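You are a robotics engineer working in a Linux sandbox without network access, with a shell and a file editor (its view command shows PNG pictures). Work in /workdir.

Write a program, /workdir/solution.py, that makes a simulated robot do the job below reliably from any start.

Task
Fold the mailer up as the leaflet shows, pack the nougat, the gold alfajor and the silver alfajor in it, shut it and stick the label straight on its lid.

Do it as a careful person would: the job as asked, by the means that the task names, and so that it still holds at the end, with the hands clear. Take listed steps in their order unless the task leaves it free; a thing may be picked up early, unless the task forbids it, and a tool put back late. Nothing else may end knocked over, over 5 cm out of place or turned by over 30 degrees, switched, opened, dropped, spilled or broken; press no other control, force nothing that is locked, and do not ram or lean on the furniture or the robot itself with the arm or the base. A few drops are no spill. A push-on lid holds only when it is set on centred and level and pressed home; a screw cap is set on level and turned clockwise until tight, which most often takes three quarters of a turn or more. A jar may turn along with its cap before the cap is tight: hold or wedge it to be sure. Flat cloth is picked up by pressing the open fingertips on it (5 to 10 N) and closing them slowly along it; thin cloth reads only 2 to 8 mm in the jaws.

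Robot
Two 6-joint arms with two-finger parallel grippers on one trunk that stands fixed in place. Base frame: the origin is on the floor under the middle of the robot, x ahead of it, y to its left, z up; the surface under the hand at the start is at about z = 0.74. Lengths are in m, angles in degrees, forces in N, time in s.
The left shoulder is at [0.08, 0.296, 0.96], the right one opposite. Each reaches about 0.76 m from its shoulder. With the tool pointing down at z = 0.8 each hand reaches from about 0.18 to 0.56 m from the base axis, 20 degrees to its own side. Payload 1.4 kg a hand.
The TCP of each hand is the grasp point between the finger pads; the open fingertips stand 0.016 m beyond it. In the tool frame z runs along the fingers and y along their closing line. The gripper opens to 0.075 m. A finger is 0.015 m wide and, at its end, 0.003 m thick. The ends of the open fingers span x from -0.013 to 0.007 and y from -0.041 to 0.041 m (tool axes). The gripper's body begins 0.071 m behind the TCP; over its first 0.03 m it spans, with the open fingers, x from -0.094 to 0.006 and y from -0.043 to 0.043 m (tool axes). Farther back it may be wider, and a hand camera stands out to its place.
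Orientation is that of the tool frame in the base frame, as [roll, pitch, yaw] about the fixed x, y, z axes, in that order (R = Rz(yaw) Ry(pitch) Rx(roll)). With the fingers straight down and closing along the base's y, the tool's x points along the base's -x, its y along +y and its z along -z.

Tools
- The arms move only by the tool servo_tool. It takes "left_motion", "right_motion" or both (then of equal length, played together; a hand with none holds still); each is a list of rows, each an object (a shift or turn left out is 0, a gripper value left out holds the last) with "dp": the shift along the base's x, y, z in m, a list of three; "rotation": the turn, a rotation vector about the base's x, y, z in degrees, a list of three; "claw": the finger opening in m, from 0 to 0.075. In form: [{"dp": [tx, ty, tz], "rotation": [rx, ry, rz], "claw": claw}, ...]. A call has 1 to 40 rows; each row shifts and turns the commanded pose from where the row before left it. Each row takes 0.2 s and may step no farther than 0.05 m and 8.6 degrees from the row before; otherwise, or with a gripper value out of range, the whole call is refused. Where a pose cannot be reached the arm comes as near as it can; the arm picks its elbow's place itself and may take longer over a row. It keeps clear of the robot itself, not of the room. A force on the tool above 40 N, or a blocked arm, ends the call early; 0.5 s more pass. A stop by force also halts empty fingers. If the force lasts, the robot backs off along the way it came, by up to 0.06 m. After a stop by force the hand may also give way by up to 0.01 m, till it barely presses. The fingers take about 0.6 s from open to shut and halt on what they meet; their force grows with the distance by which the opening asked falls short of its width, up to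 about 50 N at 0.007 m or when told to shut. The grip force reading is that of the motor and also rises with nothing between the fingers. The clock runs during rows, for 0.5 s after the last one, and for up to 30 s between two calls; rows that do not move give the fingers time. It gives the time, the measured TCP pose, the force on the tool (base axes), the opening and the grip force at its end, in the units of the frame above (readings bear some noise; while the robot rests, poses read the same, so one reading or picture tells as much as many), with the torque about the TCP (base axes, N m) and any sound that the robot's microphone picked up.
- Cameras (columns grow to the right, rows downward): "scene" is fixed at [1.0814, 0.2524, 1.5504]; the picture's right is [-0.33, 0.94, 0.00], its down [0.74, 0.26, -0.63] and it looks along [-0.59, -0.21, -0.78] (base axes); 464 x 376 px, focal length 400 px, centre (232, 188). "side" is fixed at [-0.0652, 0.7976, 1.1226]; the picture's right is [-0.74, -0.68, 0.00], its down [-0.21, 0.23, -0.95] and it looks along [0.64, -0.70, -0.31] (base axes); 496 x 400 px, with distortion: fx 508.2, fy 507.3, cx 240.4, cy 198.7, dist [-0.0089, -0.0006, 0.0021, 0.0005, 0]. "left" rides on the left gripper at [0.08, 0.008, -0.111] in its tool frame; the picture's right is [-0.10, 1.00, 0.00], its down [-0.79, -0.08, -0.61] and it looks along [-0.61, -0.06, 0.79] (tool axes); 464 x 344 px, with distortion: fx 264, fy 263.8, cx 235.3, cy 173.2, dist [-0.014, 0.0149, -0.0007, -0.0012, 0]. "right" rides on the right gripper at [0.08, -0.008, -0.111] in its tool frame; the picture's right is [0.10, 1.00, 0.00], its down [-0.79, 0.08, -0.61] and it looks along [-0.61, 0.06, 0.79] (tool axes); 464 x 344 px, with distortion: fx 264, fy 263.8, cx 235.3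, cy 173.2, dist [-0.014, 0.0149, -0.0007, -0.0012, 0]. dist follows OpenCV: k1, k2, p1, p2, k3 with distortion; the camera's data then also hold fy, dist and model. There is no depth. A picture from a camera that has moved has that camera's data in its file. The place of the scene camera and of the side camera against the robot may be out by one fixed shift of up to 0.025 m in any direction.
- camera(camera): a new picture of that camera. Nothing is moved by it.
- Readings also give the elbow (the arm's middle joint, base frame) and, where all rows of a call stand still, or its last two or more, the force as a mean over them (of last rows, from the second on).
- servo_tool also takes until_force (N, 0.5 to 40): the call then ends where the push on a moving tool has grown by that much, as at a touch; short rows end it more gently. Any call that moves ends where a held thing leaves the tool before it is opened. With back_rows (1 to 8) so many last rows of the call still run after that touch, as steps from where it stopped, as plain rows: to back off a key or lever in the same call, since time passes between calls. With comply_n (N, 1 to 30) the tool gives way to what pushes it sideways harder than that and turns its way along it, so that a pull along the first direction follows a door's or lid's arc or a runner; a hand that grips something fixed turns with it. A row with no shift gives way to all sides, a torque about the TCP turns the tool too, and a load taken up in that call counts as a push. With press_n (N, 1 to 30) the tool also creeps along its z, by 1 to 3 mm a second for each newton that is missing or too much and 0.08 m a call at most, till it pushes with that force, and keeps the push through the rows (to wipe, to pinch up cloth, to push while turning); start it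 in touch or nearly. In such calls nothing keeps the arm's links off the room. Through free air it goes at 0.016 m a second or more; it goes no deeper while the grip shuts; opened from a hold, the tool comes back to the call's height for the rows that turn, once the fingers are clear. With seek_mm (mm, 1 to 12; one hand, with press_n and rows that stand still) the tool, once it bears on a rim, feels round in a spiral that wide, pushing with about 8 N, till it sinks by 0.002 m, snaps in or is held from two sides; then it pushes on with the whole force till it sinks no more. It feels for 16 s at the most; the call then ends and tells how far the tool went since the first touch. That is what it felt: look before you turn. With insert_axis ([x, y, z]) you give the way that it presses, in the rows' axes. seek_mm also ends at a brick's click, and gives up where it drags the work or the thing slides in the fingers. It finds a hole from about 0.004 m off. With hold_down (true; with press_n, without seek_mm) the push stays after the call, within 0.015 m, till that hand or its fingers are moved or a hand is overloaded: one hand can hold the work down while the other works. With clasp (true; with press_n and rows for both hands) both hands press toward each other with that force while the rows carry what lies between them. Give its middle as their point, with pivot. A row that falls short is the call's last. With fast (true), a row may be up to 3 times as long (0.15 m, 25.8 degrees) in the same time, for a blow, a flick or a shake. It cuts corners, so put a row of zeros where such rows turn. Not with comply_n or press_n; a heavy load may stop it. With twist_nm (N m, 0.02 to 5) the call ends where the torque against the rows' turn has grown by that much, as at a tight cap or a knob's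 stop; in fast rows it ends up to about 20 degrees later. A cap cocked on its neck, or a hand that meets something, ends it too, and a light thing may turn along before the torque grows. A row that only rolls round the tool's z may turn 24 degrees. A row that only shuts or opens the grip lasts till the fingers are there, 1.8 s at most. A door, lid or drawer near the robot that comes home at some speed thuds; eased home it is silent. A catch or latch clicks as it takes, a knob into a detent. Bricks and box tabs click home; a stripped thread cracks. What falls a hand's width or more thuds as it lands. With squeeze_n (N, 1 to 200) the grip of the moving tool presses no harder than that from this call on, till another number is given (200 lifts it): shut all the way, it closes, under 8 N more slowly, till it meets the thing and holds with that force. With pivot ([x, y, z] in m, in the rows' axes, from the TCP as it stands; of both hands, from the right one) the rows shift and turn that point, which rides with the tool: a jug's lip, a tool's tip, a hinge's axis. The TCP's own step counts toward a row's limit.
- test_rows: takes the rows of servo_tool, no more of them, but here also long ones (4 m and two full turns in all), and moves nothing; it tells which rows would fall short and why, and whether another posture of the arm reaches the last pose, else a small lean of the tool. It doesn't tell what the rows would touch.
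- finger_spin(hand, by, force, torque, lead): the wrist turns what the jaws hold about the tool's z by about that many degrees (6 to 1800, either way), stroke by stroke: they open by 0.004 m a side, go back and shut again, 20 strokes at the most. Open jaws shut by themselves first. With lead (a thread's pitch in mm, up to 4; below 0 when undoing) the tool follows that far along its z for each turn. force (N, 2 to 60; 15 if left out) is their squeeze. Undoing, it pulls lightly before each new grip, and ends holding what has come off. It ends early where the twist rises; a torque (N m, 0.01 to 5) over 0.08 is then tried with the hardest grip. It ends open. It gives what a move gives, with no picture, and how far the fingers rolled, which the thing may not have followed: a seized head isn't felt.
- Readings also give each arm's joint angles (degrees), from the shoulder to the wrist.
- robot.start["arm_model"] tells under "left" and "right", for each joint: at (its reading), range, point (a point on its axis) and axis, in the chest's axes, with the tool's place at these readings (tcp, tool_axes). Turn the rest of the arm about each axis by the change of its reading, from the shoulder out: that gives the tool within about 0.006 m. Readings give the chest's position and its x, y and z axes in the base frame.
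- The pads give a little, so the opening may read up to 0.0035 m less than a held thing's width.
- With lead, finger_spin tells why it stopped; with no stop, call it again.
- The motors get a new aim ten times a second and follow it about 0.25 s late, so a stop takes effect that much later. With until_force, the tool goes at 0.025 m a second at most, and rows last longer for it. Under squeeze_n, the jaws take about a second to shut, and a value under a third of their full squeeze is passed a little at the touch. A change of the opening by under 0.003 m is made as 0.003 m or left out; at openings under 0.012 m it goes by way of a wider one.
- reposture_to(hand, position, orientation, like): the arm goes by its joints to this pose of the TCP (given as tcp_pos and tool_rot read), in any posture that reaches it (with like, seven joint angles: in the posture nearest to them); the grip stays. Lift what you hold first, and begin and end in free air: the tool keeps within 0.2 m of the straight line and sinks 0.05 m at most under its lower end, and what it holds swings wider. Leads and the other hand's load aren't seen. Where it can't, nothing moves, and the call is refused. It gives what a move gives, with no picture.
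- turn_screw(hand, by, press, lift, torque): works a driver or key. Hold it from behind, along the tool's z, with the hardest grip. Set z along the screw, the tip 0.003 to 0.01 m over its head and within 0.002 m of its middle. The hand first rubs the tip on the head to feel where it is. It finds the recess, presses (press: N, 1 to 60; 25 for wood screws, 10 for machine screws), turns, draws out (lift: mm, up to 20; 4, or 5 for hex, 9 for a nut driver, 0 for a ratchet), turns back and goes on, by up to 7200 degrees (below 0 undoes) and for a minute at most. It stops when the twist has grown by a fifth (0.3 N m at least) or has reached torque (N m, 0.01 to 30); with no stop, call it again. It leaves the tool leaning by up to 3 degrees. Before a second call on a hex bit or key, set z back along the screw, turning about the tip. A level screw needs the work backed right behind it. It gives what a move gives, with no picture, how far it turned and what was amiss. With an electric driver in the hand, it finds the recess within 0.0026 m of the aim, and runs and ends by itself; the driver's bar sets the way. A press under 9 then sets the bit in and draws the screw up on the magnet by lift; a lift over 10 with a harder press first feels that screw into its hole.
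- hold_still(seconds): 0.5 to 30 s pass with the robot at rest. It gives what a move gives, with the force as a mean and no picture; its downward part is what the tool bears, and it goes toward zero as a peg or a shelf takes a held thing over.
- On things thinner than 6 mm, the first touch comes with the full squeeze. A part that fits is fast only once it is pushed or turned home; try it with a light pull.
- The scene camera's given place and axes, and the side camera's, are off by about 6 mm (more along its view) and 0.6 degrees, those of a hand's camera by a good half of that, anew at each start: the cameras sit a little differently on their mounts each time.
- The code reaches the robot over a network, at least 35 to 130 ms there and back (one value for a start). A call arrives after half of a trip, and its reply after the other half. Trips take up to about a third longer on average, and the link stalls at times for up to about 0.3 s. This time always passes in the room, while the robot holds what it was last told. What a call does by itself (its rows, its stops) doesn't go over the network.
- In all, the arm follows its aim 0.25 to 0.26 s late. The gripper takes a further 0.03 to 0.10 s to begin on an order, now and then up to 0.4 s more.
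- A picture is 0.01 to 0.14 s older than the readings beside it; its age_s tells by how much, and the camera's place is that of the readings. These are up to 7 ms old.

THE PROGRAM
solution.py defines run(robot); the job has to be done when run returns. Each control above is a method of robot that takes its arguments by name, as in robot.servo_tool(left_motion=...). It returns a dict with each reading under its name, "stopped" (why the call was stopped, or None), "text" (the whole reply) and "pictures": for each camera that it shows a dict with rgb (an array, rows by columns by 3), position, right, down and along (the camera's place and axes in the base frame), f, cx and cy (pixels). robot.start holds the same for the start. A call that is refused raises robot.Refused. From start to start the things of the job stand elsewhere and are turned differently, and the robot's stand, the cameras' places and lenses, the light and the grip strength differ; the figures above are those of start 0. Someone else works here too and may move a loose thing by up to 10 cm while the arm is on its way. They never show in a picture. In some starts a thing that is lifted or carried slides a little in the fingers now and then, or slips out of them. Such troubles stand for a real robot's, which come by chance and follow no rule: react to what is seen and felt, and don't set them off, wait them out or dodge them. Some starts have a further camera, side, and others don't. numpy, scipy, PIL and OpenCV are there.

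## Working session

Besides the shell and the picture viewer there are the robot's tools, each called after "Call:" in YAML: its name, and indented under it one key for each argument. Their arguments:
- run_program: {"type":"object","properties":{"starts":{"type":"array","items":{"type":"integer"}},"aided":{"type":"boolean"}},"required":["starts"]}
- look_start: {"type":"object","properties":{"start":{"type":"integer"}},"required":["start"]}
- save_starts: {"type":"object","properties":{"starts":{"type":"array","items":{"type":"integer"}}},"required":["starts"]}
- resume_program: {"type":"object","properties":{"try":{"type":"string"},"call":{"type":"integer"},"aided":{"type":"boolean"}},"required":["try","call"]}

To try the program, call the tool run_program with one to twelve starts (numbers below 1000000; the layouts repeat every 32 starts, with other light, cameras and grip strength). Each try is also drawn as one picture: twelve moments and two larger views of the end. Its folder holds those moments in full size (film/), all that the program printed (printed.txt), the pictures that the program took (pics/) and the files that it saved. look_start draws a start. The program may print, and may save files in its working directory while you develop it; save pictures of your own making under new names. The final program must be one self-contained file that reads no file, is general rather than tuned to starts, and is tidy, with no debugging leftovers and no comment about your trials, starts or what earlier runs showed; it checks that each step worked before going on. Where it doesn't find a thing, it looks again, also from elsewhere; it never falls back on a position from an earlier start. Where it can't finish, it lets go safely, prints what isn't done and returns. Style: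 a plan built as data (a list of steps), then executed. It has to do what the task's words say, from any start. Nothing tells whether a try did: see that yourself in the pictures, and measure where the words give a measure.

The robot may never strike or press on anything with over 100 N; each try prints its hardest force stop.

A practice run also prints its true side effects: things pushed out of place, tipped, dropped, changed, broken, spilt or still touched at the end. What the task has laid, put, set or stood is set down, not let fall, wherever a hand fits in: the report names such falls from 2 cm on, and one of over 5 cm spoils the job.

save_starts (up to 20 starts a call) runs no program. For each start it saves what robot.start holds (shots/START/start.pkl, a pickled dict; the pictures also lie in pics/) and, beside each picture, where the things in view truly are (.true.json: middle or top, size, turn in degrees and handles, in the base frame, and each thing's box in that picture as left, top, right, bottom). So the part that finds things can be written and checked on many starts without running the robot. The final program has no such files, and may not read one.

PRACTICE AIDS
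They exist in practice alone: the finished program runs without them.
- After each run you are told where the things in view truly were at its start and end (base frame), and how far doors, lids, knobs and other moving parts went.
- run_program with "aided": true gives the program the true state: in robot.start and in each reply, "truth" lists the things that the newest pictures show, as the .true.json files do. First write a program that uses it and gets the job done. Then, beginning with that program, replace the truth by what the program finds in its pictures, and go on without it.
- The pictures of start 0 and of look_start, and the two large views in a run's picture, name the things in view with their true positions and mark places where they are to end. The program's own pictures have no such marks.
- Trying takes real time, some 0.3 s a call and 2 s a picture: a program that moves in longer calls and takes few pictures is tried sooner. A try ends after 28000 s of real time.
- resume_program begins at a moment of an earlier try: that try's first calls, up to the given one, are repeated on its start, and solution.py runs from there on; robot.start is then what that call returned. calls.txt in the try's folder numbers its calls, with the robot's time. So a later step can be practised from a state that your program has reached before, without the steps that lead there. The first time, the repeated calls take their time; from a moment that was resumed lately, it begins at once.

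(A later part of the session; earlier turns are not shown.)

```bash
cd /workdir && cat src/e_calib.py src/f_plan.py src/g_job.py
```

```text
# ---------------------------------------------------------------- getting the bearings

def facing(heading, pitch=0.0, roll=0.0):
    """Tool axes: the camera looks toward heading; pitch swings the fingers that way, roll to its left."""
    return rot(EZ, heading) @ rot(EY, np.negative(pitch)) @ rot(EX, roll) @ DOWN


def bearing(hand, point):
    """The direction in which the hand's arm stretches to reach a point."""
    away = np.asarray(point)[:2] - hand.chain.points[0][:2]
    return math.degrees(math.atan2(away[1], away[0]))


def leaning(hand, point, heading, lean):
    """Tool axes with the fingers swung away from the arm's own shoulder."""
    toward = bearing(hand, point)
    return rot(rot(EZ, toward) @ EY, -lean) @ facing(heading)


def looking_at(point, axes, height):
    """The tool pose at that height over a point from which the hand's camera sees the point well."""
    sight = axes @ unit((-0.42, 0, 0.9))
    eye_to_tool = -axes @ vec(0.08, 0, -0.11)
    return pose(point + sight * (height - eye_to_tool[2]) / sight[2] + eye_to_tool, axes)


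def parked(hand):
    return Stop(pose((0.27, hand.side * 0.36, 0.99), facing(-hand.side * 10, 12)))


def sightings(rig, hand, blank):
    """Pictures of the flat blank from several postures of one arm."""
    views = []
    for turn, lean, ahead, across, height in ((0, 5, 0.03, 0, 0.17), (50, 15, 0.0, 0.03, 0.13), (-50, 15, 0.05, 0.03, 0.13),
                                              (0, 25, 0.03, -0.02, 0.12), (0, -8, 0.0, 0.09, 0.12)):
        point = apply(blank.frame, (ahead, hand.side * across, 0))
        for extra in range(0, 40, 5):
            target = looking_at(point, leaning(hand, point, bearing(hand, point) + turn, lean + extra), height)
            if hand.solve(target, spare=0.05)[1] < 0.001:
                break
        rig.move({hand: Stop(target, 0.075)}, 0.25, free=True)
        views.append(rig.view(hand.name))
    hand.mount = mount_from_fingers(views, hand.nominal_mount, hand.opening)
    return views


def solve_offsets(rig, seen, blank):
    """Joint offsets of both arms, camera mounts and the blank's place, from cameras located against the blank."""
    hands = list(rig.hands.values())
    spread = np.r_[np.tile(np.r_[np.radians([1.5, 1.0, 1.0, 1.5, 1.5, 3.5]), [0.0004] * 3, [0.002] * 3], 2), 0.05, 0.05, 0.0005, 0.2]

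    def placed(x):
        return nudge(blank.frame, vec(x[24], x[25], x[26], 0, 0, x[27]))

    def misses(x):
        out, moved = [], placed(x) @ inv(blank.frame)
        for view, weight in seen:
            k = hands.index(rig.hands[view.name])
            own = x[12 * k:12 * k + 12]
            camera = hands[k].chain.forward(view.motor + own[:6] - BACKLASH * view.lean) @ hands[k].mount
            out.append(weight @ gap(camera @ pose(own[6:9], rot_exp(own[9:])), moved @ view.pose))
        return np.concatenate(out + [x / spread])

    result = least_squares(misses, np.zeros(28), x_scale=spread, loss="soft_l1", f_scale=2)
    x = result.x
    trace("calibration", np.sqrt(np.mean(result.fun ** 2)).round(2), np.degrees(x[:6]).round(1), np.degrees(x[12:18]).round(1), x[24:])  #dev
    return x, placed(x), float(np.sqrt(np.mean(result.fun ** 2)))


def calibrate(rig):
    """Finds the flat blank and uses it as the measure for both arms and all cameras. Returns the blank."""
    level = TABLE + CARD / 2
    views = [rig.view(name, picture) for name, picture in rig.robot.start["pictures"].items()]
    frame = find_blank(views, level)
    blank = Fit(views, Mailer(frame), 0.03, 5).run().mailer
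    seen = []
    for hand, other in ((rig.left, rig.right), (rig.right, rig.left)):
        rig.move({other: parked(other)}, 0.25, free=True)
        for view in sightings(rig, hand, blank):
            fit = Fit([view], blank).run(40)
            trace(hand.name, fit.agreement)  #dev
            agree, expected = fit.agreement[0]
            if agree > 80 and agree > 0.7 * expected:
                floor = np.diag([0.0004] * 3 + [0.0015] * 3) ** 2
                seen.append((view, np.linalg.cholesky(np.linalg.inv(fit.covariance[-6:, -6:] + floor)).T))
    x, frame, misfit = solve_offsets(rig, seen, blank)
    for k, hand in enumerate(rig.hands.values()):
        own = x[12 * k:12 * k + 12]
        hand.offset, hand.mount, hand.calibrated = own[:6], hand.mount @ pose(own[6:9], rot_exp(own[9:])), True
    frame[2, 3] = level
    blank = Mailer(frame)
    rig.move({hand: parked(hand) for hand in rig.hands.values()}, 0.25, free=True)
    for name in rig.fixed:
        view = rig.view(name)
        fit = Fit([view], blank).run()
        trace(name, fit.agreement)  #dev
        rig.fixed_pose[name] = (view.pose, fit.covariance[-6:, -6:] * 0.3 + np.diag([0.0002] * 6) ** 2)
    return blank


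# ---------------------------------------------------------------- keeping clear

def gripper_balls():
    """Balls that fill the shut gripper: centres in the tool frame, radii, and the side of the finger (or 0)."""
    balls = []
    heights, backs, fronts, thicknesses = np.array(FINGER_SECTIONS)[::-1].T
    for z in (0.0145, 0.009, 0.002, -0.007, -0.018, -0.031, -0.046, -0.066):
        back, front, radius = (np.interp(z, heights, part) for part in (backs, fronts, thicknesses / 2))
        for x in np.linspace(back + radius, front - radius, 2 if z > -0.01 else 3 if z > -0.05 else 4):
            balls += [(x, s * radius, z, radius, s) for s in (1, -1)]
    balls += [(x, y, -0.085, 0.016, 0) for x in (-0.083, -0.045, -0.007) for y in (-0.029, 0.029)]
    balls += [(-0.044, 0, -0.12, 0.035, 0), (-0.044, 0, -0.166, 0.04, 0), (0.015, 0, -0.128, 0.016, 0), (0.055, 0, -0.128, 0.016, 0)]
    balls += [(0.095, y, -0.119, 0.022, 0) for y in (-0.008, 0.008)]
    balls = np.array(balls)
    return balls[:, :3], balls[:, 3], balls[:, 4]


BALL_CENTRE, BALL_RADIUS, BALL_SIDE = gripper_balls()
ARM_BALLS = np.array([(0, 0, 1, 0), (0, 0.25, 0.75, 0), (0, 0.5, 0.5, 0), (0, 0.75, 0.25, 0), (0, 1, 0, 0)])
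RADII = np.r_[BALL_RADIUS, 0.045, 0.04, 0.04, 0.045, 0.055]
ON_FINGER = np.r_[BALL_SIDE != 0, np.zeros(len(ARM_BALLS), bool)]
ROOM = np.r_[np.clip(0.2 * (np.linalg.norm(BALL_CENTRE - EZ * TIP, axis=1) - 0.007), 0, 0.016), [0.02] * len(ARM_BALLS)]
COARSE = (RADII > 0.009) | (np.arange(len(RADII)) % 6 < 2)
PANEL_LOW, PANEL_HIGH = (np.array([(*pick(PANELS[n][3], axis=0), z) for n in NAMES]) for pick, z in ((np.min, -CARD / 2), (np.max, CARD / 2)))
TRUNK = (pose((0, 0, 0.7)), vec(0.09, 0.09, 0.3))


def solids_of(mailer):
    """The panels that stand off the table, as boxes by name: pose and half sizes."""
    poses = mailer.poses()
    return {name: (poses[i] @ pose((PANEL_LOW[i] + PANEL_HIGH[i]) / 2), (PANEL_HIGH[i] - PANEL_LOW[i]) / 2)
            for i, name in enumerate(NAMES) if poses[i, 2, 2] < 0.999 or poses[i, 2, 3] > TABLE + 0.01}


def posed_balls(hand, tools, claw):
    """Centres of an arm's balls for an array of poses, and how far its joints go into their last degrees."""
    q, bones = hand.chain.postures(tools)
    centres = (BALL_CENTRE + np.outer(BALL_SIDE, EY) * claw / 2) @ np.swapaxes(tools[..., :3, :3], -1, -2) + tools[..., None, :3, 3]
    low, high = hand.limits(0.15)
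    return np.concatenate([centres, ARM_BALLS @ bones], -2), np.maximum(np.maximum(low - q, q - high), 0) / 0.13


def crowding(centres, solids, touch, extra=0.0):
    """For each ball, how much of the room it should have is taken: 0 for none, 1 where it runs into something."""
    room = ROOM + extra
    taken = (room - (centres[..., 2] - RADII - TABLE)) / (room + 0.008)
    if solids:
        frames, halves = (np.array(part) for part in zip(*solids.values()))
        axes = frames[:, :3, :3].transpose(1, 2, 0).reshape(3, -1).astype(np.float32)
        origins = np.einsum("bji,bj->ib", frames[:, :3, :3], frames[:, :3, 3]).astype(np.float32)
        beyond = np.abs((centres.astype(np.float32) @ axes).reshape(*centres.shape[:-1], 3, -1) - origins) - halves.T.astype(np.float32)
        distance = np.sqrt((np.maximum(beyond, 0) ** 2).sum(-2)) + np.minimum(beyond.max(-2), 0) - RADII[:, None]
        allowed = ON_FINGER[:, None] & np.array([name in touch for name in solids])
        wanted = np.where(allowed, 0, np.asarray(room)[..., None] + 0.004)
        taken = np.maximum(taken, ((wanted - distance) / (wanted + np.where(allowed, 0.006, 0.001))).max(-1))
    return np.maximum(taken, 0)


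def jostling(one, other):
    """The same between the two arms."""
    one, other = one[..., COARSE, :], other[..., COARSE, :]
    squared = (one ** 2).sum(-1)[..., None] + (other ** 2).sum(-1)[..., None, :] - 2 * one @ np.swapaxes(other, -1, -2)
    distance = np.sqrt(np.maximum(squared, 0)) - RADII[COARSE] - RADII[COARSE, None]
    return np.maximum((0.035 - distance.min(-1)) / 0.027, 0)


def judge(paths, solids):
    """The cost of paths that the hands run together, and their worst tightness: beyond 1 they cannot be run."""
    cost, worst, known = 0, 0, {}
    for k in range(max(len(path) for path in paths.values())):
        stops = {hand: path[min(k, len(path) - 1)] for hand, path in paths.items()}
        mailer = next(path[k].mailer for path in paths.values() if k < len(path) and path[k].mailer)
        around, parts, balls = {**solids, **solids_of(mailer)}, [], []
        for hand, stop in stops.items():
            if id(stop) not in known:
                known[id(stop)] = posed_balls(hand, stop.tool, stop.claw)
            centres, strain = known[id(stop)]
            parts += [strain, crowding(centres, around, stop.touch)]
            balls.append(centres)
        if len(balls) == 2:
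            parts.append(jostling(*balls))
        for part in parts:
            cost = cost + part.max(-1) ** 2 + 0.1 * (part ** 2).sum(-1)
            worst = np.maximum(worst, part.max(-1))
        if judge.verbose:  #dev
            trace("  key", k, [s.tag for s in stops.values()], [(round(float(p.max()), 2), int(p.argmax())) for p in parts])  #dev
    return cost, worst


judge.verbose = False  #dev
RANDOM = np.random.default_rng(1)


def choose(rate, ranges, rounds=6, count=160):
    """The parameters within their ranges that rate best. A range is (low, high) or (low, liked, high)."""
    low, high = (np.array([r[k] for r in ranges.values()], float) for k in (0, -1))
    liked = np.array([r[1] if len(r) == 3 else np.nan for r in ranges.values()])
    trial = RANDOM.uniform(low, high, (2 * count, len(low)))
    for _ in range(rounds):
        cost, worst = rate(dict(zip(ranges, trial.T)))
        cost = cost + np.nansum(((trial - liked) / (high - low + 1e-9)) ** 2, 1)
        order = np.argsort(cost)[:count // 8]
        elite, best = trial[order], (float(cost[order[0]]), float(worst[order[0]]), dict(zip(ranges, trial[order[0]])))
        parents = elite[RANDOM.integers(len(elite), size=(3, count))]
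        fresh = (parents[0] + elite[0]) / 2 + 0.6 * (parents[1] - parents[2]) + RANDOM.normal(0, 0.025, parents[0].shape) * (high - low)
        trial = np.vstack([elite[:4], np.clip(fresh, low, high)])
    return best


def route(hand, stop, other, solids):
    """Stops that take a hand to this one by its joints, round everything; None if there is no such way."""
    begin, end = hand.joints(), hand.solve(stop.tool)[0]
    claw = max(hand.opening, stop.claw or 0)
    still = posed_balls(other, other.tool(), other.opening)[0]
    shares = np.linspace(0, 1, 25)
    blend = np.array([np.interp(shares, (0, 0.33, 0.67, 1), row) for row in np.eye(4)]).T
    extra = 0.015 * np.minimum(np.minimum(shares, 1 - shares) * 5, 1)[:, None]

    def corners(p):
        bulge = np.stack(list(p.values()), -1).reshape(-1, 2, 6)
        return np.linspace(begin, end, 4) + np.pad(bulge, ((0, 0), (1, 1), (0, 0)))

    def tightness(q):
        centres, strain = posed_balls(hand, hand.chain.tools(q), claw)
        taken = np.maximum(crowding(centres, solids, (), extra).max(-1), jostling(centres, still).max(-1))
        return np.maximum(taken, strain.max(-1) * 0.8)

    def rate(p):
        q = corners(p)
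        taken = tightness(blend @ q)
        taken = taken - np.maximum(np.maximum(direct[0] * (1 - shares * 8), direct[-1] * (shares * 8 - 7)) - 0.3, 0)
        return (np.maximum(taken, 0) ** 3).sum(1) + 0.15 * np.linalg.norm(np.diff(q, axis=1), axis=2).sum(1), taken[:, 1:-1].max(1)

    direct = tightness(begin + (end - begin) * shares[:, None])
    if direct.max() < 0.25:
        return [stop]
    for span in (0.3, 0.7):
        cost, worst, p = choose(rate, {k: (-span, 0, span) for k in range(12)}, 6, 48)
        if worst < 0.8:
            return [stop.but(tool=tool) for tool in hand.chain.tools(corners(p)[0, 1:3])] + [stop]
    trace("no route", hand.name, worst, direct.round(1))  #dev
    return None


# ---------------------------------------------------------------- the job's state

class Job:
    """What is known of the mailer and the things round it, and the moves that every step needs."""

    def __init__(self, rig):
        self.rig, self.mailer = rig, None
        self.fixtures = {"trunk": TRUNK}

    def other(self, hand):
        return self.rig.left if hand is self.rig.right else self.rig.right

    def solids(self):
        return dict(self.fixtures)

    def look(self, slack=None, hands=(), shift=0.006, turn=2.0):
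        """Brings the mailer's place and creases up to date. The creases in slack may have moved by so much."""
        views = [self.rig.view(name) for name in self.rig.fixed[:1] + [hand.name for hand in hands]]
        loose = {name: 1.5 for name in NAMES[1:] if abs(self.mailer[name]) > 1}
        fit = Fit(views, self.mailer, shift, turn, {**loose, **(slack or {})}).run(16)
        self.mailer = fit.mailer
        report(self, fit)  #dev
        return fit

    def travel(self, stops):
        """Takes the hands to these stops through free air, one after the other."""
        waiting = list(stops)
        for _ in range(4):
            around = {**self.solids(), **solids_of(self.mailer)}
            for hand in waiting[:]:
                way = route(hand, stops[hand], self.other(hand), around)
                if way:
                    self.rig.move({hand: way}, 0.25, free=True)
                    waiting.remove(hand)
            if not waiting:
                return
            aside = self.other(waiting[0])
            way = route(aside, parked(aside), waiting[0], around)
            if way:
                self.rig.move({aside: way}, 0.25, free=True)
                waiting += [aside] if aside in stops and aside not in waiting else []
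        raise Unfinished("no free way for the hands")

    def perform(self, action):
        """Plans an action, takes the hands to its start, looks again and runs it."""
        plans = []
        for way in action.ways(self):
            plans.append((*choose(lambda p: judge(action.script(self, p, *way), self.solids()), action.ranges(self, *way)), way))
            if plans[-1][0] < 1.0:
                break
        cost, worst, p, way = min(plans, key=lambda plan: plan[0])
        show_plan(self, action, plans, cost, worst, p, way)  #dev
        if worst > 1.3:
            raise Unfinished("the hands cannot get at it")
        self.travel({hand: path[0] for hand, path in action.script(self, p, *way).items()})
        self.look(hands=way[:2])
        action.run(self, action.script(self, p, *way), *way)
```

```bash
cd /workdir && cat src/h_fold.py devhead.py dev.py exp/steps.py exp/offline.py exp/cal.py
```

```text
# ---------------------------------------------------------------- holding the mailer

TIP_CORNERS = np.array(box_corners((-0.007, 0.007), (-0.003, 0.003), (TIP,)))
PRESS = vec(0, 0, -9)


def tool_at(point, axes, spot):
    """The pose that puts a spot of the tool at a point."""
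    return pose(point - turned(axes, spot), axes)


def foremost(axes, direction, corners=TIP_CORNERS):
    """The spot of the shut fingertips that stands out most in a direction."""
    reach = turned(np.swapaxes(axes, -1, -2), direction) @ corners.T
    weight = np.exp((reach - reach.max(-1, keepdims=True)) / 0.0005)
    return weight @ corners / weight.sum(-1, keepdims=True)


def on_panel(mailer, panel, u, v, w=0.0):
    return apply(mailer.poses()[INDEX[panel]], np.stack(np.broadcast_arrays(u, v, w), -1))


def scaled(amount, direction):
    return np.asarray(amount)[..., None] * direction


class Press:
    """Holds a flat panel down with the shut fingertips."""

    def __init__(self, panel, us, vs):
        self.panel, self.us, self.vs = panel, us, vs

    def ranges(self, hand):
        return {"hold u": self.us, "hold v": self.vs, "hold heading": (-140, 140), "hold pitch": (-10, 10, 50), "hold roll": (-35, 0, 35)}

    def script(self, mailer, p):
        axes = facing(yaw_of(mailer.frame) + p["hold heading"], p["hold pitch"], p["hold roll"])
        point = on_panel(mailer, self.panel, p["hold u"], p["hold v"], CARD / 2)
        down = Stop(tool_at(point, axes, foremost(axes, -EZ)), 0.0, PRESS, mailer, tag="hold")
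        return [down.but(EZ * 0.04, force=np.zeros(3), tag="start"), down]

    def take(self, job, hand, stops):
        job.rig.move({hand: stops[-1].but(EZ * 0.006, force=np.zeros(3))}, 0.08)
        job.rig.move({hand: [stops[-1].but(force=np.zeros(3)), stops[-1]]}, 0.03)

    def leave(self, job, hand, stops):
        job.rig.move({hand: [stops[-1].but(force=np.zeros(3)), stops[-1].but(EZ * 0.01, force=np.zeros(3)), stops[0]]}, 0.08)


class Pinch:
    """Holds an upright panel by its faces, and presses the mailer down with it."""

    def __init__(self, panel, us, vs, shape=None):
        self.panel, self.us, self.vs, self.shape = panel, us, vs, shape or {}

    def ranges(self, hand):
        return {"hold u": self.us, "hold v": self.vs, "hold pitch": (-15, 15, 55), "hold flip": (-1, 1)}

    def grip(self, mailer, p):
        """The tool's pose with the fingers coming down on the panel's edge."""
        normal = mailer.poses()[INDEX[self.panel], :3, 2]
        down = unit(normal * normal[2] - EZ)
        y = scaled(np.where(p["hold flip"] < 0, -1, 1), normal)
        axes = np.stack(np.broadcast_arrays(np.cross(y, down), y, down), -1) @ rot(EY, np.negative(p["hold pitch"]))
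        return tool_at(on_panel(mailer, self.panel, p["hold u"], p["hold v"]), axes, EZ * 0.008)

    def script(self, mailer, p):
        around = Stop(self.grip(mailer, p), 0.03, mailer=mailer, touch=(self.panel,), tag="around")
        shaped = mailer.folded(self.shape)
        carry = shaped.poses()[INDEX[self.panel]] @ inv(mailer.poses()[INDEX[self.panel]])
        return [around.but(around.tool[..., :3, 2] * -0.05, tag="start"), around,
                around.but(tool=carry @ around.tool, claw=CARD, force=PRESS * 0.6, mailer=shaped, tag="hold")]

    def take(self, job, hand, stops):
        job.rig.move({hand: stops[:2]}, 0.08)
        job.rig.settle([hand], 0.0015, 2)
        job.rig.grip(hand, 0.0)
        job.rig.move({hand: [stops[2].but(claw=0.0, force=np.zeros(3)), stops[2].but(claw=0.0)]}, 0.04)

    def leave(self, job, hand, stops):
        job.rig.move({hand: stops[1].but(claw=0.0)}, 0.04)
        job.rig.grip(hand, 0.03)
        job.rig.move({hand: stops[0]}, 0.08)


# ---------------------------------------------------------------- folding

FULL_FOLD = 140.0
SET_SHARE = 0.6
DWELL = 7.0
EDGE_PUSH = 3.5
TAPER = 9.0


def in_step(hold, work):
    """Paths in which the working hand waits at its start until the hold is taken."""
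    return hold, [work[0].but(mailer=stop.mailer, tag="start") for stop in hold] + work[1:]


def catch_edge(job, hand, edge, inward):
    """Sets a fingertip down beside a flat panel and brings it against the edge. Returns its height's correction."""
    rig = job.rig
    beside = edge.but(-inward * 0.007)
    rig.move({hand: beside.but(EZ * 0.007)}, 0.08)
    rig.settle([hand], 0.0015, 2)
    rig.move({hand: beside.but(EZ * -0.002)}, 0.015)
    rise = hand.tool()[2, 3] - edge.tool[2, 3] + 0.0005
    for _ in range(8):
        rig.move({hand: edge.but(inward * 0.008 + EZ * rise)}, 0.015)
        ahead = (hand.tool()[:3, 3] - edge.tool[:3, 3]) @ inward
        trace("  catch: ahead %.1f rise %.1f z %.1f" % (ahead * 1e3, rise * 1e3, (hand.tool()[2, 3] - edge.tool[2, 3]) * 1e3), hand.push().round(1))  #dev
        if ahead < -0.003:
            rise += 0.0007
        elif ahead > 0.005:
            rig.move({hand: beside.but(EZ * (rise + 0.002))}, 0.03)
            rise -= 0.0012
            rig.move({hand: beside.but(EZ * rise)}, 0.015)
        else:
            break
    return EZ * (hand.tool()[2, 3] - edge.tool[2, 3])


def lift_edge(job, paths, hand, holder):
    """Lifts a flat panel by the friction of a finger's side on its edge. Tells whether the edge came along."""
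    rig, hold = job.rig, paths[holder][-1].but(claw=0.0)
    edge, *arc = tagged(paths[hand], "edge", "lift")
    inward = unit(edge.force)
    rise = catch_edge(job, hand, edge.but(force=np.zeros(3)), edge.inward)
    for part in ([edge], arc[:2]):
        rig.move({hand: [stop.but(rise) for stop in part], holder: [hold.but(force=hold.force - stop.force) for stop in part]}, 0.03)
        ahead = (hand.tool()[:3, 3] - part[-1].tool[:3, 3]) @ inward
        trace("  lift: ahead %.1f" % (ahead * 1e3), hand.push().round(1), angles(rig))  #dev
        if hand.push() @ inward < 0.4 * np.linalg.norm(part[-1].force):
            rig.move({hand: [Stop(hand.tool()).but(EZ * 0.01), paths[hand][0]], holder: hold}, 0.08)
            return False
    rig.move({hand: [stop.but(rise) for stop in arc[2:]], holder: [hold.but(force=hold.force - stop.force) for stop in arc[2:]]}, 0.05)
    return True


class Raise:
    """Lifts a flat panel by its edge and folds it as far as it goes, so that it stays about upright."""

    def __init__(self, panel, length, along, holds):
        self.panel, self.length, self.along, self.holds = panel, length, along, holds

    def ways(self, job):
        ways = []
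        for hand in job.rig.hands.values():
            for flip in (1, -1):
                axis = job.mailer.frame[:3, :3] @ CREASE_AXIS[INDEX[self.panel]] * flip
                place = job.mailer.point(self.panel, *CREASE_POINT[INDEX[self.panel]])
                turn = wrap(math.degrees(math.atan2(axis[1], axis[0])) - bearing(hand, place))
                if abs(turn) < 110 and hand.side * CREASE_POINT[INDEX[self.panel], 1] >= 0:
                    ways.append((abs(turn), hand, flip))
        return [(hand, job.other(hand), flip) for _, hand, flip in sorted(ways, key=lambda way: way[0])]

    def ranges(self, job, hand, holder, flip):
        return {"along": self.along, "pitch": (0, 8, 45), "end pitch": (0, 15, 50), "end roll": (-25, 0, 20), **self.holds.ranges(holder)}

    def script(self, job, p, hand, holder, flip):
        mailer, i = job.mailer.folded({self.panel: 0}), INDEX[self.panel]
        hold = self.holds.script(mailer, p)
        outward = np.array(PANELS[self.panel][2] + (0,), float)
        axis = mailer.frame[:3, :3] @ CREASE_AXIS[i] * flip
        heading = math.degrees(math.atan2(axis[1], axis[0]))
        spot = vec(0.007, -flip * 0.003, TIP)

        def stop(angle, radius, tag, force=(0, 0, 0)):
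            shape = mailer.folded({self.panel: max(angle, SET_SHARE * FULL_FOLD * (tag == "back"))})
            share = min(angle / 100, 1)
            axes = facing(heading, p["pitch"] + (p["end pitch"] - p["pitch"]) * share, flip * (TAPER + p["end roll"] * max(angle - 80, 0) / 60))
            local = CREASE_POINT[i] + outward * radius + scaled(p["along"], np.abs(CREASE_AXIS[i])) - EZ * CARD / 2
            point = apply(mailer.folded({self.panel: angle}).poses()[i], local)
            return Stop(tool_at(point, axes, spot), 0.0, force, shape, (self.panel,), tag)

        edge = stop(0, self.length, "edge")
        aim = hold[-1].tool[..., :3, 3] + hold[-1].tool[..., :3, 2] * TIP - edge.tool[..., :3, 3] - turned(edge.tool[..., :3, :3], spot)
        edge.inward = mailer.frame[:3, :3] @ -outward
        push = aim * (1, 1, 0) / np.linalg.norm(aim[..., :2], axis=-1, keepdims=True) * EDGE_PUSH
        edge.force = push
        inner = self.length - 0.017
        work = [edge.but(EZ * 0.04 - edge.inward * 0.007, force=np.zeros(3), tag="start"), edge]
        work += [stop(angle, self.length, "lift", push * share) for angle, share in ((10, 1), (25, 0.9), (45, 0.6), (65, 0.3), (85, 0.15))]
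        for angle, force in ((90, 0.6), (110, 1.0), (125, 1.5), (FULL_FOLD, 3.0)):
            normal = mailer.folded({self.panel: angle}).poses()[i, :3, 2]
            work.append(stop(angle, inner, "over", normal * force))
        work += [stop(angle, inner, "back") for angle in (110, 85, 65)]
        work.append(work[-1].but(EZ * 0.05))
        return dict(zip((holder, hand), in_step(hold, work)))

    def run(self, job, paths, hand, holder, flip):
        rig = job.rig
        self.holds.take(job, holder, paths[holder])
        if lift_edge(job, paths, hand, holder):
            rig.move({hand: tagged(paths[hand], "over"), holder: paths[holder][-1]}, 0.05)
            trace("  over", angles(rig), hand.push().round(1))  #dev
            rig.wait(DWELL)
            rig.move({hand: tagged(paths[hand], "back")}, 0.08)
            job.mailer = job.mailer.folded({self.panel: SET_SHARE * FULL_FOLD})
        self.holds.leave(job, holder, paths[holder])
        job.look({self.panel: 15}, [hand])

# ---- development only
import pickle, os, time, json
np.set_printoptions(precision=4, suppress=True, linewidth=200)
T0 = time.time()
def trace(*a):
    print(*a, flush=True)
class Counted:
    """robot proxy which counts the calls"""
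    def __init__(self, robot, n=0):
        self.r, self.n, self.start, self.Refused, self.truth, self.sounds = robot, n, robot.start, robot.Refused, {}, []
        self.note(robot.start)
    def note(self, rep):
        for t in rep.get('truth', []) or []: self.truth[t['name']] = t
        self.fresh = {t['name']: t for t in rep.get('truth', []) or []}
    def __getattr__(self, k):
        if k.startswith('__'): raise AttributeError(k)
        def f(**kw):
            rep = getattr(self.r, k)(**kw); self.n += 1; self.note(rep)
            for line in rep['text'].split('\n'):
                if not line.startswith(('time', 'left_', 'right_', 'chest', 'left joints', 'right joints', 'taken', 'truth')) and k != 'camera':
                    trace('   [%d %s] %s' % (self.n, k, line[:220]))
            return rep
        return f
def save(obj, tag):
    rig = obj if isinstance(obj, Rig) else obj.rig
    r = rig.robot; rig.robot = None
    d = {'obj': obj, 'n': r.n, 'truth': r.truth}
    import copyreg, io
    class P(pickle.Pickler):
        def reducer_override(self, o):
            if type(o).__name__ in DEVCLASSES and not isinstance(o, type):
                return (getattr, (_Ref(type(o).__name__), 'blank'), o.__dict__)
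            if isinstance(o, _Ref): return (__import__('operator').itemgetter(0), ([o],))
            return NotImplemented
        def persistent_id(self, o):
            return o.name if isinstance(o, _Ref) else None
    P(open('state_%s.pkl' % tag, 'wb')).dump(d); rig.robot = r
    trace('== saved', tag, 'call', r.n, 'sim %.0f' % rig.reply['time'], 'real %.0f' % (time.time() - T0))
DEVCLASSES = ('Rig', 'Hand', 'Chain', 'Mailer', 'View', 'Job', 'Thing', 'Fit')
class _Ref:
    def __init__(self, name): self.name = name
    @property
    def blank(self): c = globals()[self.name]; return c.__new__(c)
def load_state(path):
    class U(pickle.Unpickler):
        def persistent_load(self, name): return _Ref(name)
    return U(open(path, 'rb')).load()
def load(robot, path):
    d = load_state(path); obj = d['obj']; rig = obj if isinstance(obj, Rig) else obj.rig
    rig.robot = Counted(robot, d['n']); rig.robot.truth = {**d['truth'], **rig.robot.truth}
    return obj
def short(n):
    return ''.join({'left':'L','right':'R','front':'f','back':'b','outer':'o','inner':'i','top':'t','ear':'e','wall':'','lid':'lid','wing':'w','tuck':'','flap':'flap','mailer':''}.get(w,w) for w in n.split())
def angles(rig):
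    T=rig.robot.fresh; m=T.get('mailer')
    return ' '.join('%s%.0f'%(short(k),t['now']) for k,t in sorted(T.items()) if 'now' in t and abs(t['now'])>=0.5)+(' M%s %.0f'%(m['centre'],m['yaw']+90) if m else '')
def tip_at(point, axes, at=(0, 0, 0.0146)):
    return pose(np.asarray(point) - axes @ np.asarray(at, float), axes)
TRUE_NAME={'front':'mailer front wall','back':'mailer back wall','lid':'mailer lid','flap':'mailer tuck flap'}
for _s in SIDES: TRUE_NAME.update({f'{_s} front ear':f'mailer {_s} front ear',f'{_s} back ear':f'mailer {_s} back ear',f'{_s} outer':f'mailer {_s} outer wall',f'{_s} top':f'mailer {_s} wall top',f'{_s} inner':f'mailer {_s} inner wall',f'{_s} wing':f'mailer {_s} lid wing'})
def true_pose(m): return pose([*m['centre'][:2],0.7415],rot(EZ,m['yaw']+90))
def report(job,fit):
    T=job.rig.robot.fresh; M=job.mailer; out=''
    if 'mailer' in T and hasattr(job,'to_mine'):
        g=gap(job.to_mine@true_pose(T['mailer']),M.frame); out='err %.1f %.1f %.1f'%(g[0]*1e3,g[1]*1e3,math.degrees(g[5]))
    for n in NAMES[1:]:
        t=T.get(TRUE_NAME[n],{}).get('now')
        if abs(M[n])>1 or (t and abs(t)>1.5): out+=' %s %.0f/%s'%(short(TRUE_NAME[n]),M[n],'?' if t is None else '%.0f'%t)
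    trace('  look',fit.agreement,out)
def show_plan(job,action,plans,cost,worst,p,way):
    trace('PLAN',type(action).__name__,getattr(action,'panel',''),[getattr(w,'name',w) for w in way],'cost %.2f worst %.2f'%(cost,worst),len(plans),' '.join('%s=%.3g'%kv for kv in p.items()),'call',getattr(job.rig.robot,'n',0))
    if worst>0.8:
        judge.verbose=True; judge(action.script(job,p,*way),job.solids()); judge.verbose=False
def true_fixtures(job,T):
    job.to_mine=X=job.mailer.frame@inv(true_pose(T['mailer']))
    for n in ('label feeder','label','nougat','gold alfajor','silver alfajor'):
        if n in T: job.fixtures[n]=(X@pose(T[n]['centre'],rot(EZ,T[n]['yaw'])),np.array(T[n]['size'])/2)
def upgrade(rig):
    for h in rig.hands.values():
        c=Chain(rig.robot.start['arm_model'][h.name],np.array(rig.robot.start['chest position'])) if 'arm_model' in rig.robot.start else None
        if not hasattr(h,'force'): h.force=np.zeros(3)
import pickle,json,glob,os,sys,time
for f in sorted(glob.glob('/workdir/src/*.py')): exec(compile(open(f).read(),f,'exec'))
exec(open('/workdir/devhead.py').read())
def truth_of(s):
    T={}
    for f in glob.glob(f'/workdir/shots/{s}/pics/*.true.json'):
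        for t in json.load(open(f))['things']: T.setdefault(t['name'],t)
    return T
def start_of(s): return pickle.load(open(f'/workdir/shots/{s}/start.pkl','rb'))
def true_frame(m): return pose([*m['centre'][:2],0.7415],rot(EZ,m['yaw']+90))
def overlay(view,mailer,scale=2,flip=False):
    img=cv2.resize(view.rgb.astype('u1'),None,fx=scale,fy=scale,interpolation=cv2.INTER_CUBIC)
    hid=cv2.resize(view.hidden,None,fx=scale,fy=scale); cs,_=cv2.findContours(hid,cv2.RETR_LIST,cv2.CHAIN_APPROX_NONE); cv2.drawContours(img,cs,-1,(90,90,255),1)
    if mailer is not None:
        poses=mailer.poses(); P=np.einsum("nij,nj->ni",poses[EDGE_OWNER,:3,:3],EDGE_POINT)+poses[EDGE_OWNER,:3,3]
        f,r=cast(poses,view.pose[:3,3],P); uv,z=view.project(P); vis=(r>1-0.005/np.maximum(z,.01))&(z>0.02)
        for u in uv[vis]: cv2.circle(img,tuple(np.round((u+.5)*scale-.5).astype(int)),0,(255,255,0),-1)
        o,pts,px,n,w=outline_in(view,poses)
        if len(px):
            off,found,seen=find_rims(view,px,n,3)
            for u,f in zip(px,found&(abs(off)<1.5)): cv2.circle(img,tuple(np.round((u+.5)*scale-.5).astype(int)),1,(0,255,0) if f else (255,0,0),-1)
    return np.ascontiguousarray(img[::-1,::-1]) if flip else img
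def tile(imgs,path,cols=2,labels=None):
    h=max(i.shape[0] for i in imgs); w=max(i.shape[1] for i in imgs); W=np.zeros((h*((len(imgs)+cols-1)//cols),w*cols,3),'u1')
    for k,i in enumerate(imgs):
        W[h*(k//cols):h*(k//cols)+i.shape[0],w*(k%cols):w*(k%cols)+i.shape[1]]=i
        if labels: cv2.putText(W,str(labels[k]),(w*(k%cols)+3,h*(k//cols)+14),0,0.5,(255,255,0))
    cv2.imwrite(path,W[...,::-1])
STEPS=[Raise("front",0.0724,(-0.06,0.06),Press("base",(-0.01,0.025),(-0.07,0.07))),
       Raise("left back ear",0.0488,(0.075,0.085,0.098),Press("back",(0.065,0.11),(-0.07,0.0))),
       Raise("right back ear",0.0488,(0.075,0.085,0.098),Press("back",(0.065,0.11),(0.0,0.07)))]
exec(open('/workdir/dev.py').read()); exec(open('/workdir/exp/steps.py').read())
def fake_job(s):
    st=start_of(s); T=truth_of(s)
    class R: start=st; Refused=Exception
    rig=Rig(R()); job=Job(rig); job.mailer=Mailer(true_pose(T['mailer'])); true_fixtures(job,T); return job
def plan_of(job,action):
    plans=[]
    for way in action.ways(job):
        plans.append((*choose(lambda p: judge(action.script(job, p, *way), job.solids()), action.ranges(job, *way)), way))
        if plans[-1][0] < 1.0: break
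    cost, worst, p, way = min(plans, key=lambda plan: plan[0]); return plans,cost,worst,p,way
if __name__=='__main__':
  for s in map(int,sys.argv[1:]):
    job=fake_job(s); print('start',s,job.mailer.frame[:2,3],round(yaw_of(job.mailer.frame)))
    for a in STEPS:
        t=time.time(); plans,cost,worst,p,way=plan_of(job,a); show_plan(job,a,plans,cost,worst,p,way); print('   %.1fs'%(time.time()-t))
        job.mailer=a.script(job,p,*way)[way[0]][-1].mailer
def run(robot):
    rig=Rig(Counted(robot)); blank=calibrate(rig); rig.mailer=blank; save(rig,'cal')
    m=[t for t in robot.start['truth'] if t['name']=='mailer'][0]
    print(blank.frame[:3,3],yaw_of(blank.frame),m['centre'],m['yaw']+90)
    for h in rig.hands.values(): print(h.habit[:,0],np.degrees(h.habit[:,1]))
    print('truth in servo reply', len(rig.reply.get('truth',[])))
    h=rig.left
    for k in range(2):
        rig.anchor(h); print(gap(h.goal,h.tool()))
        T=nudge(h.tool(),vec(0.05,-0.03,-0.04,0,0,0)*(1-2*k)); rig.move({h:T},0.1); print(gap(T,h.tool())*1000,h.push())
        for i in range(3): rig.settle([h],0.0005,1); print('  ',gap(T,h.tool())*1000)
```

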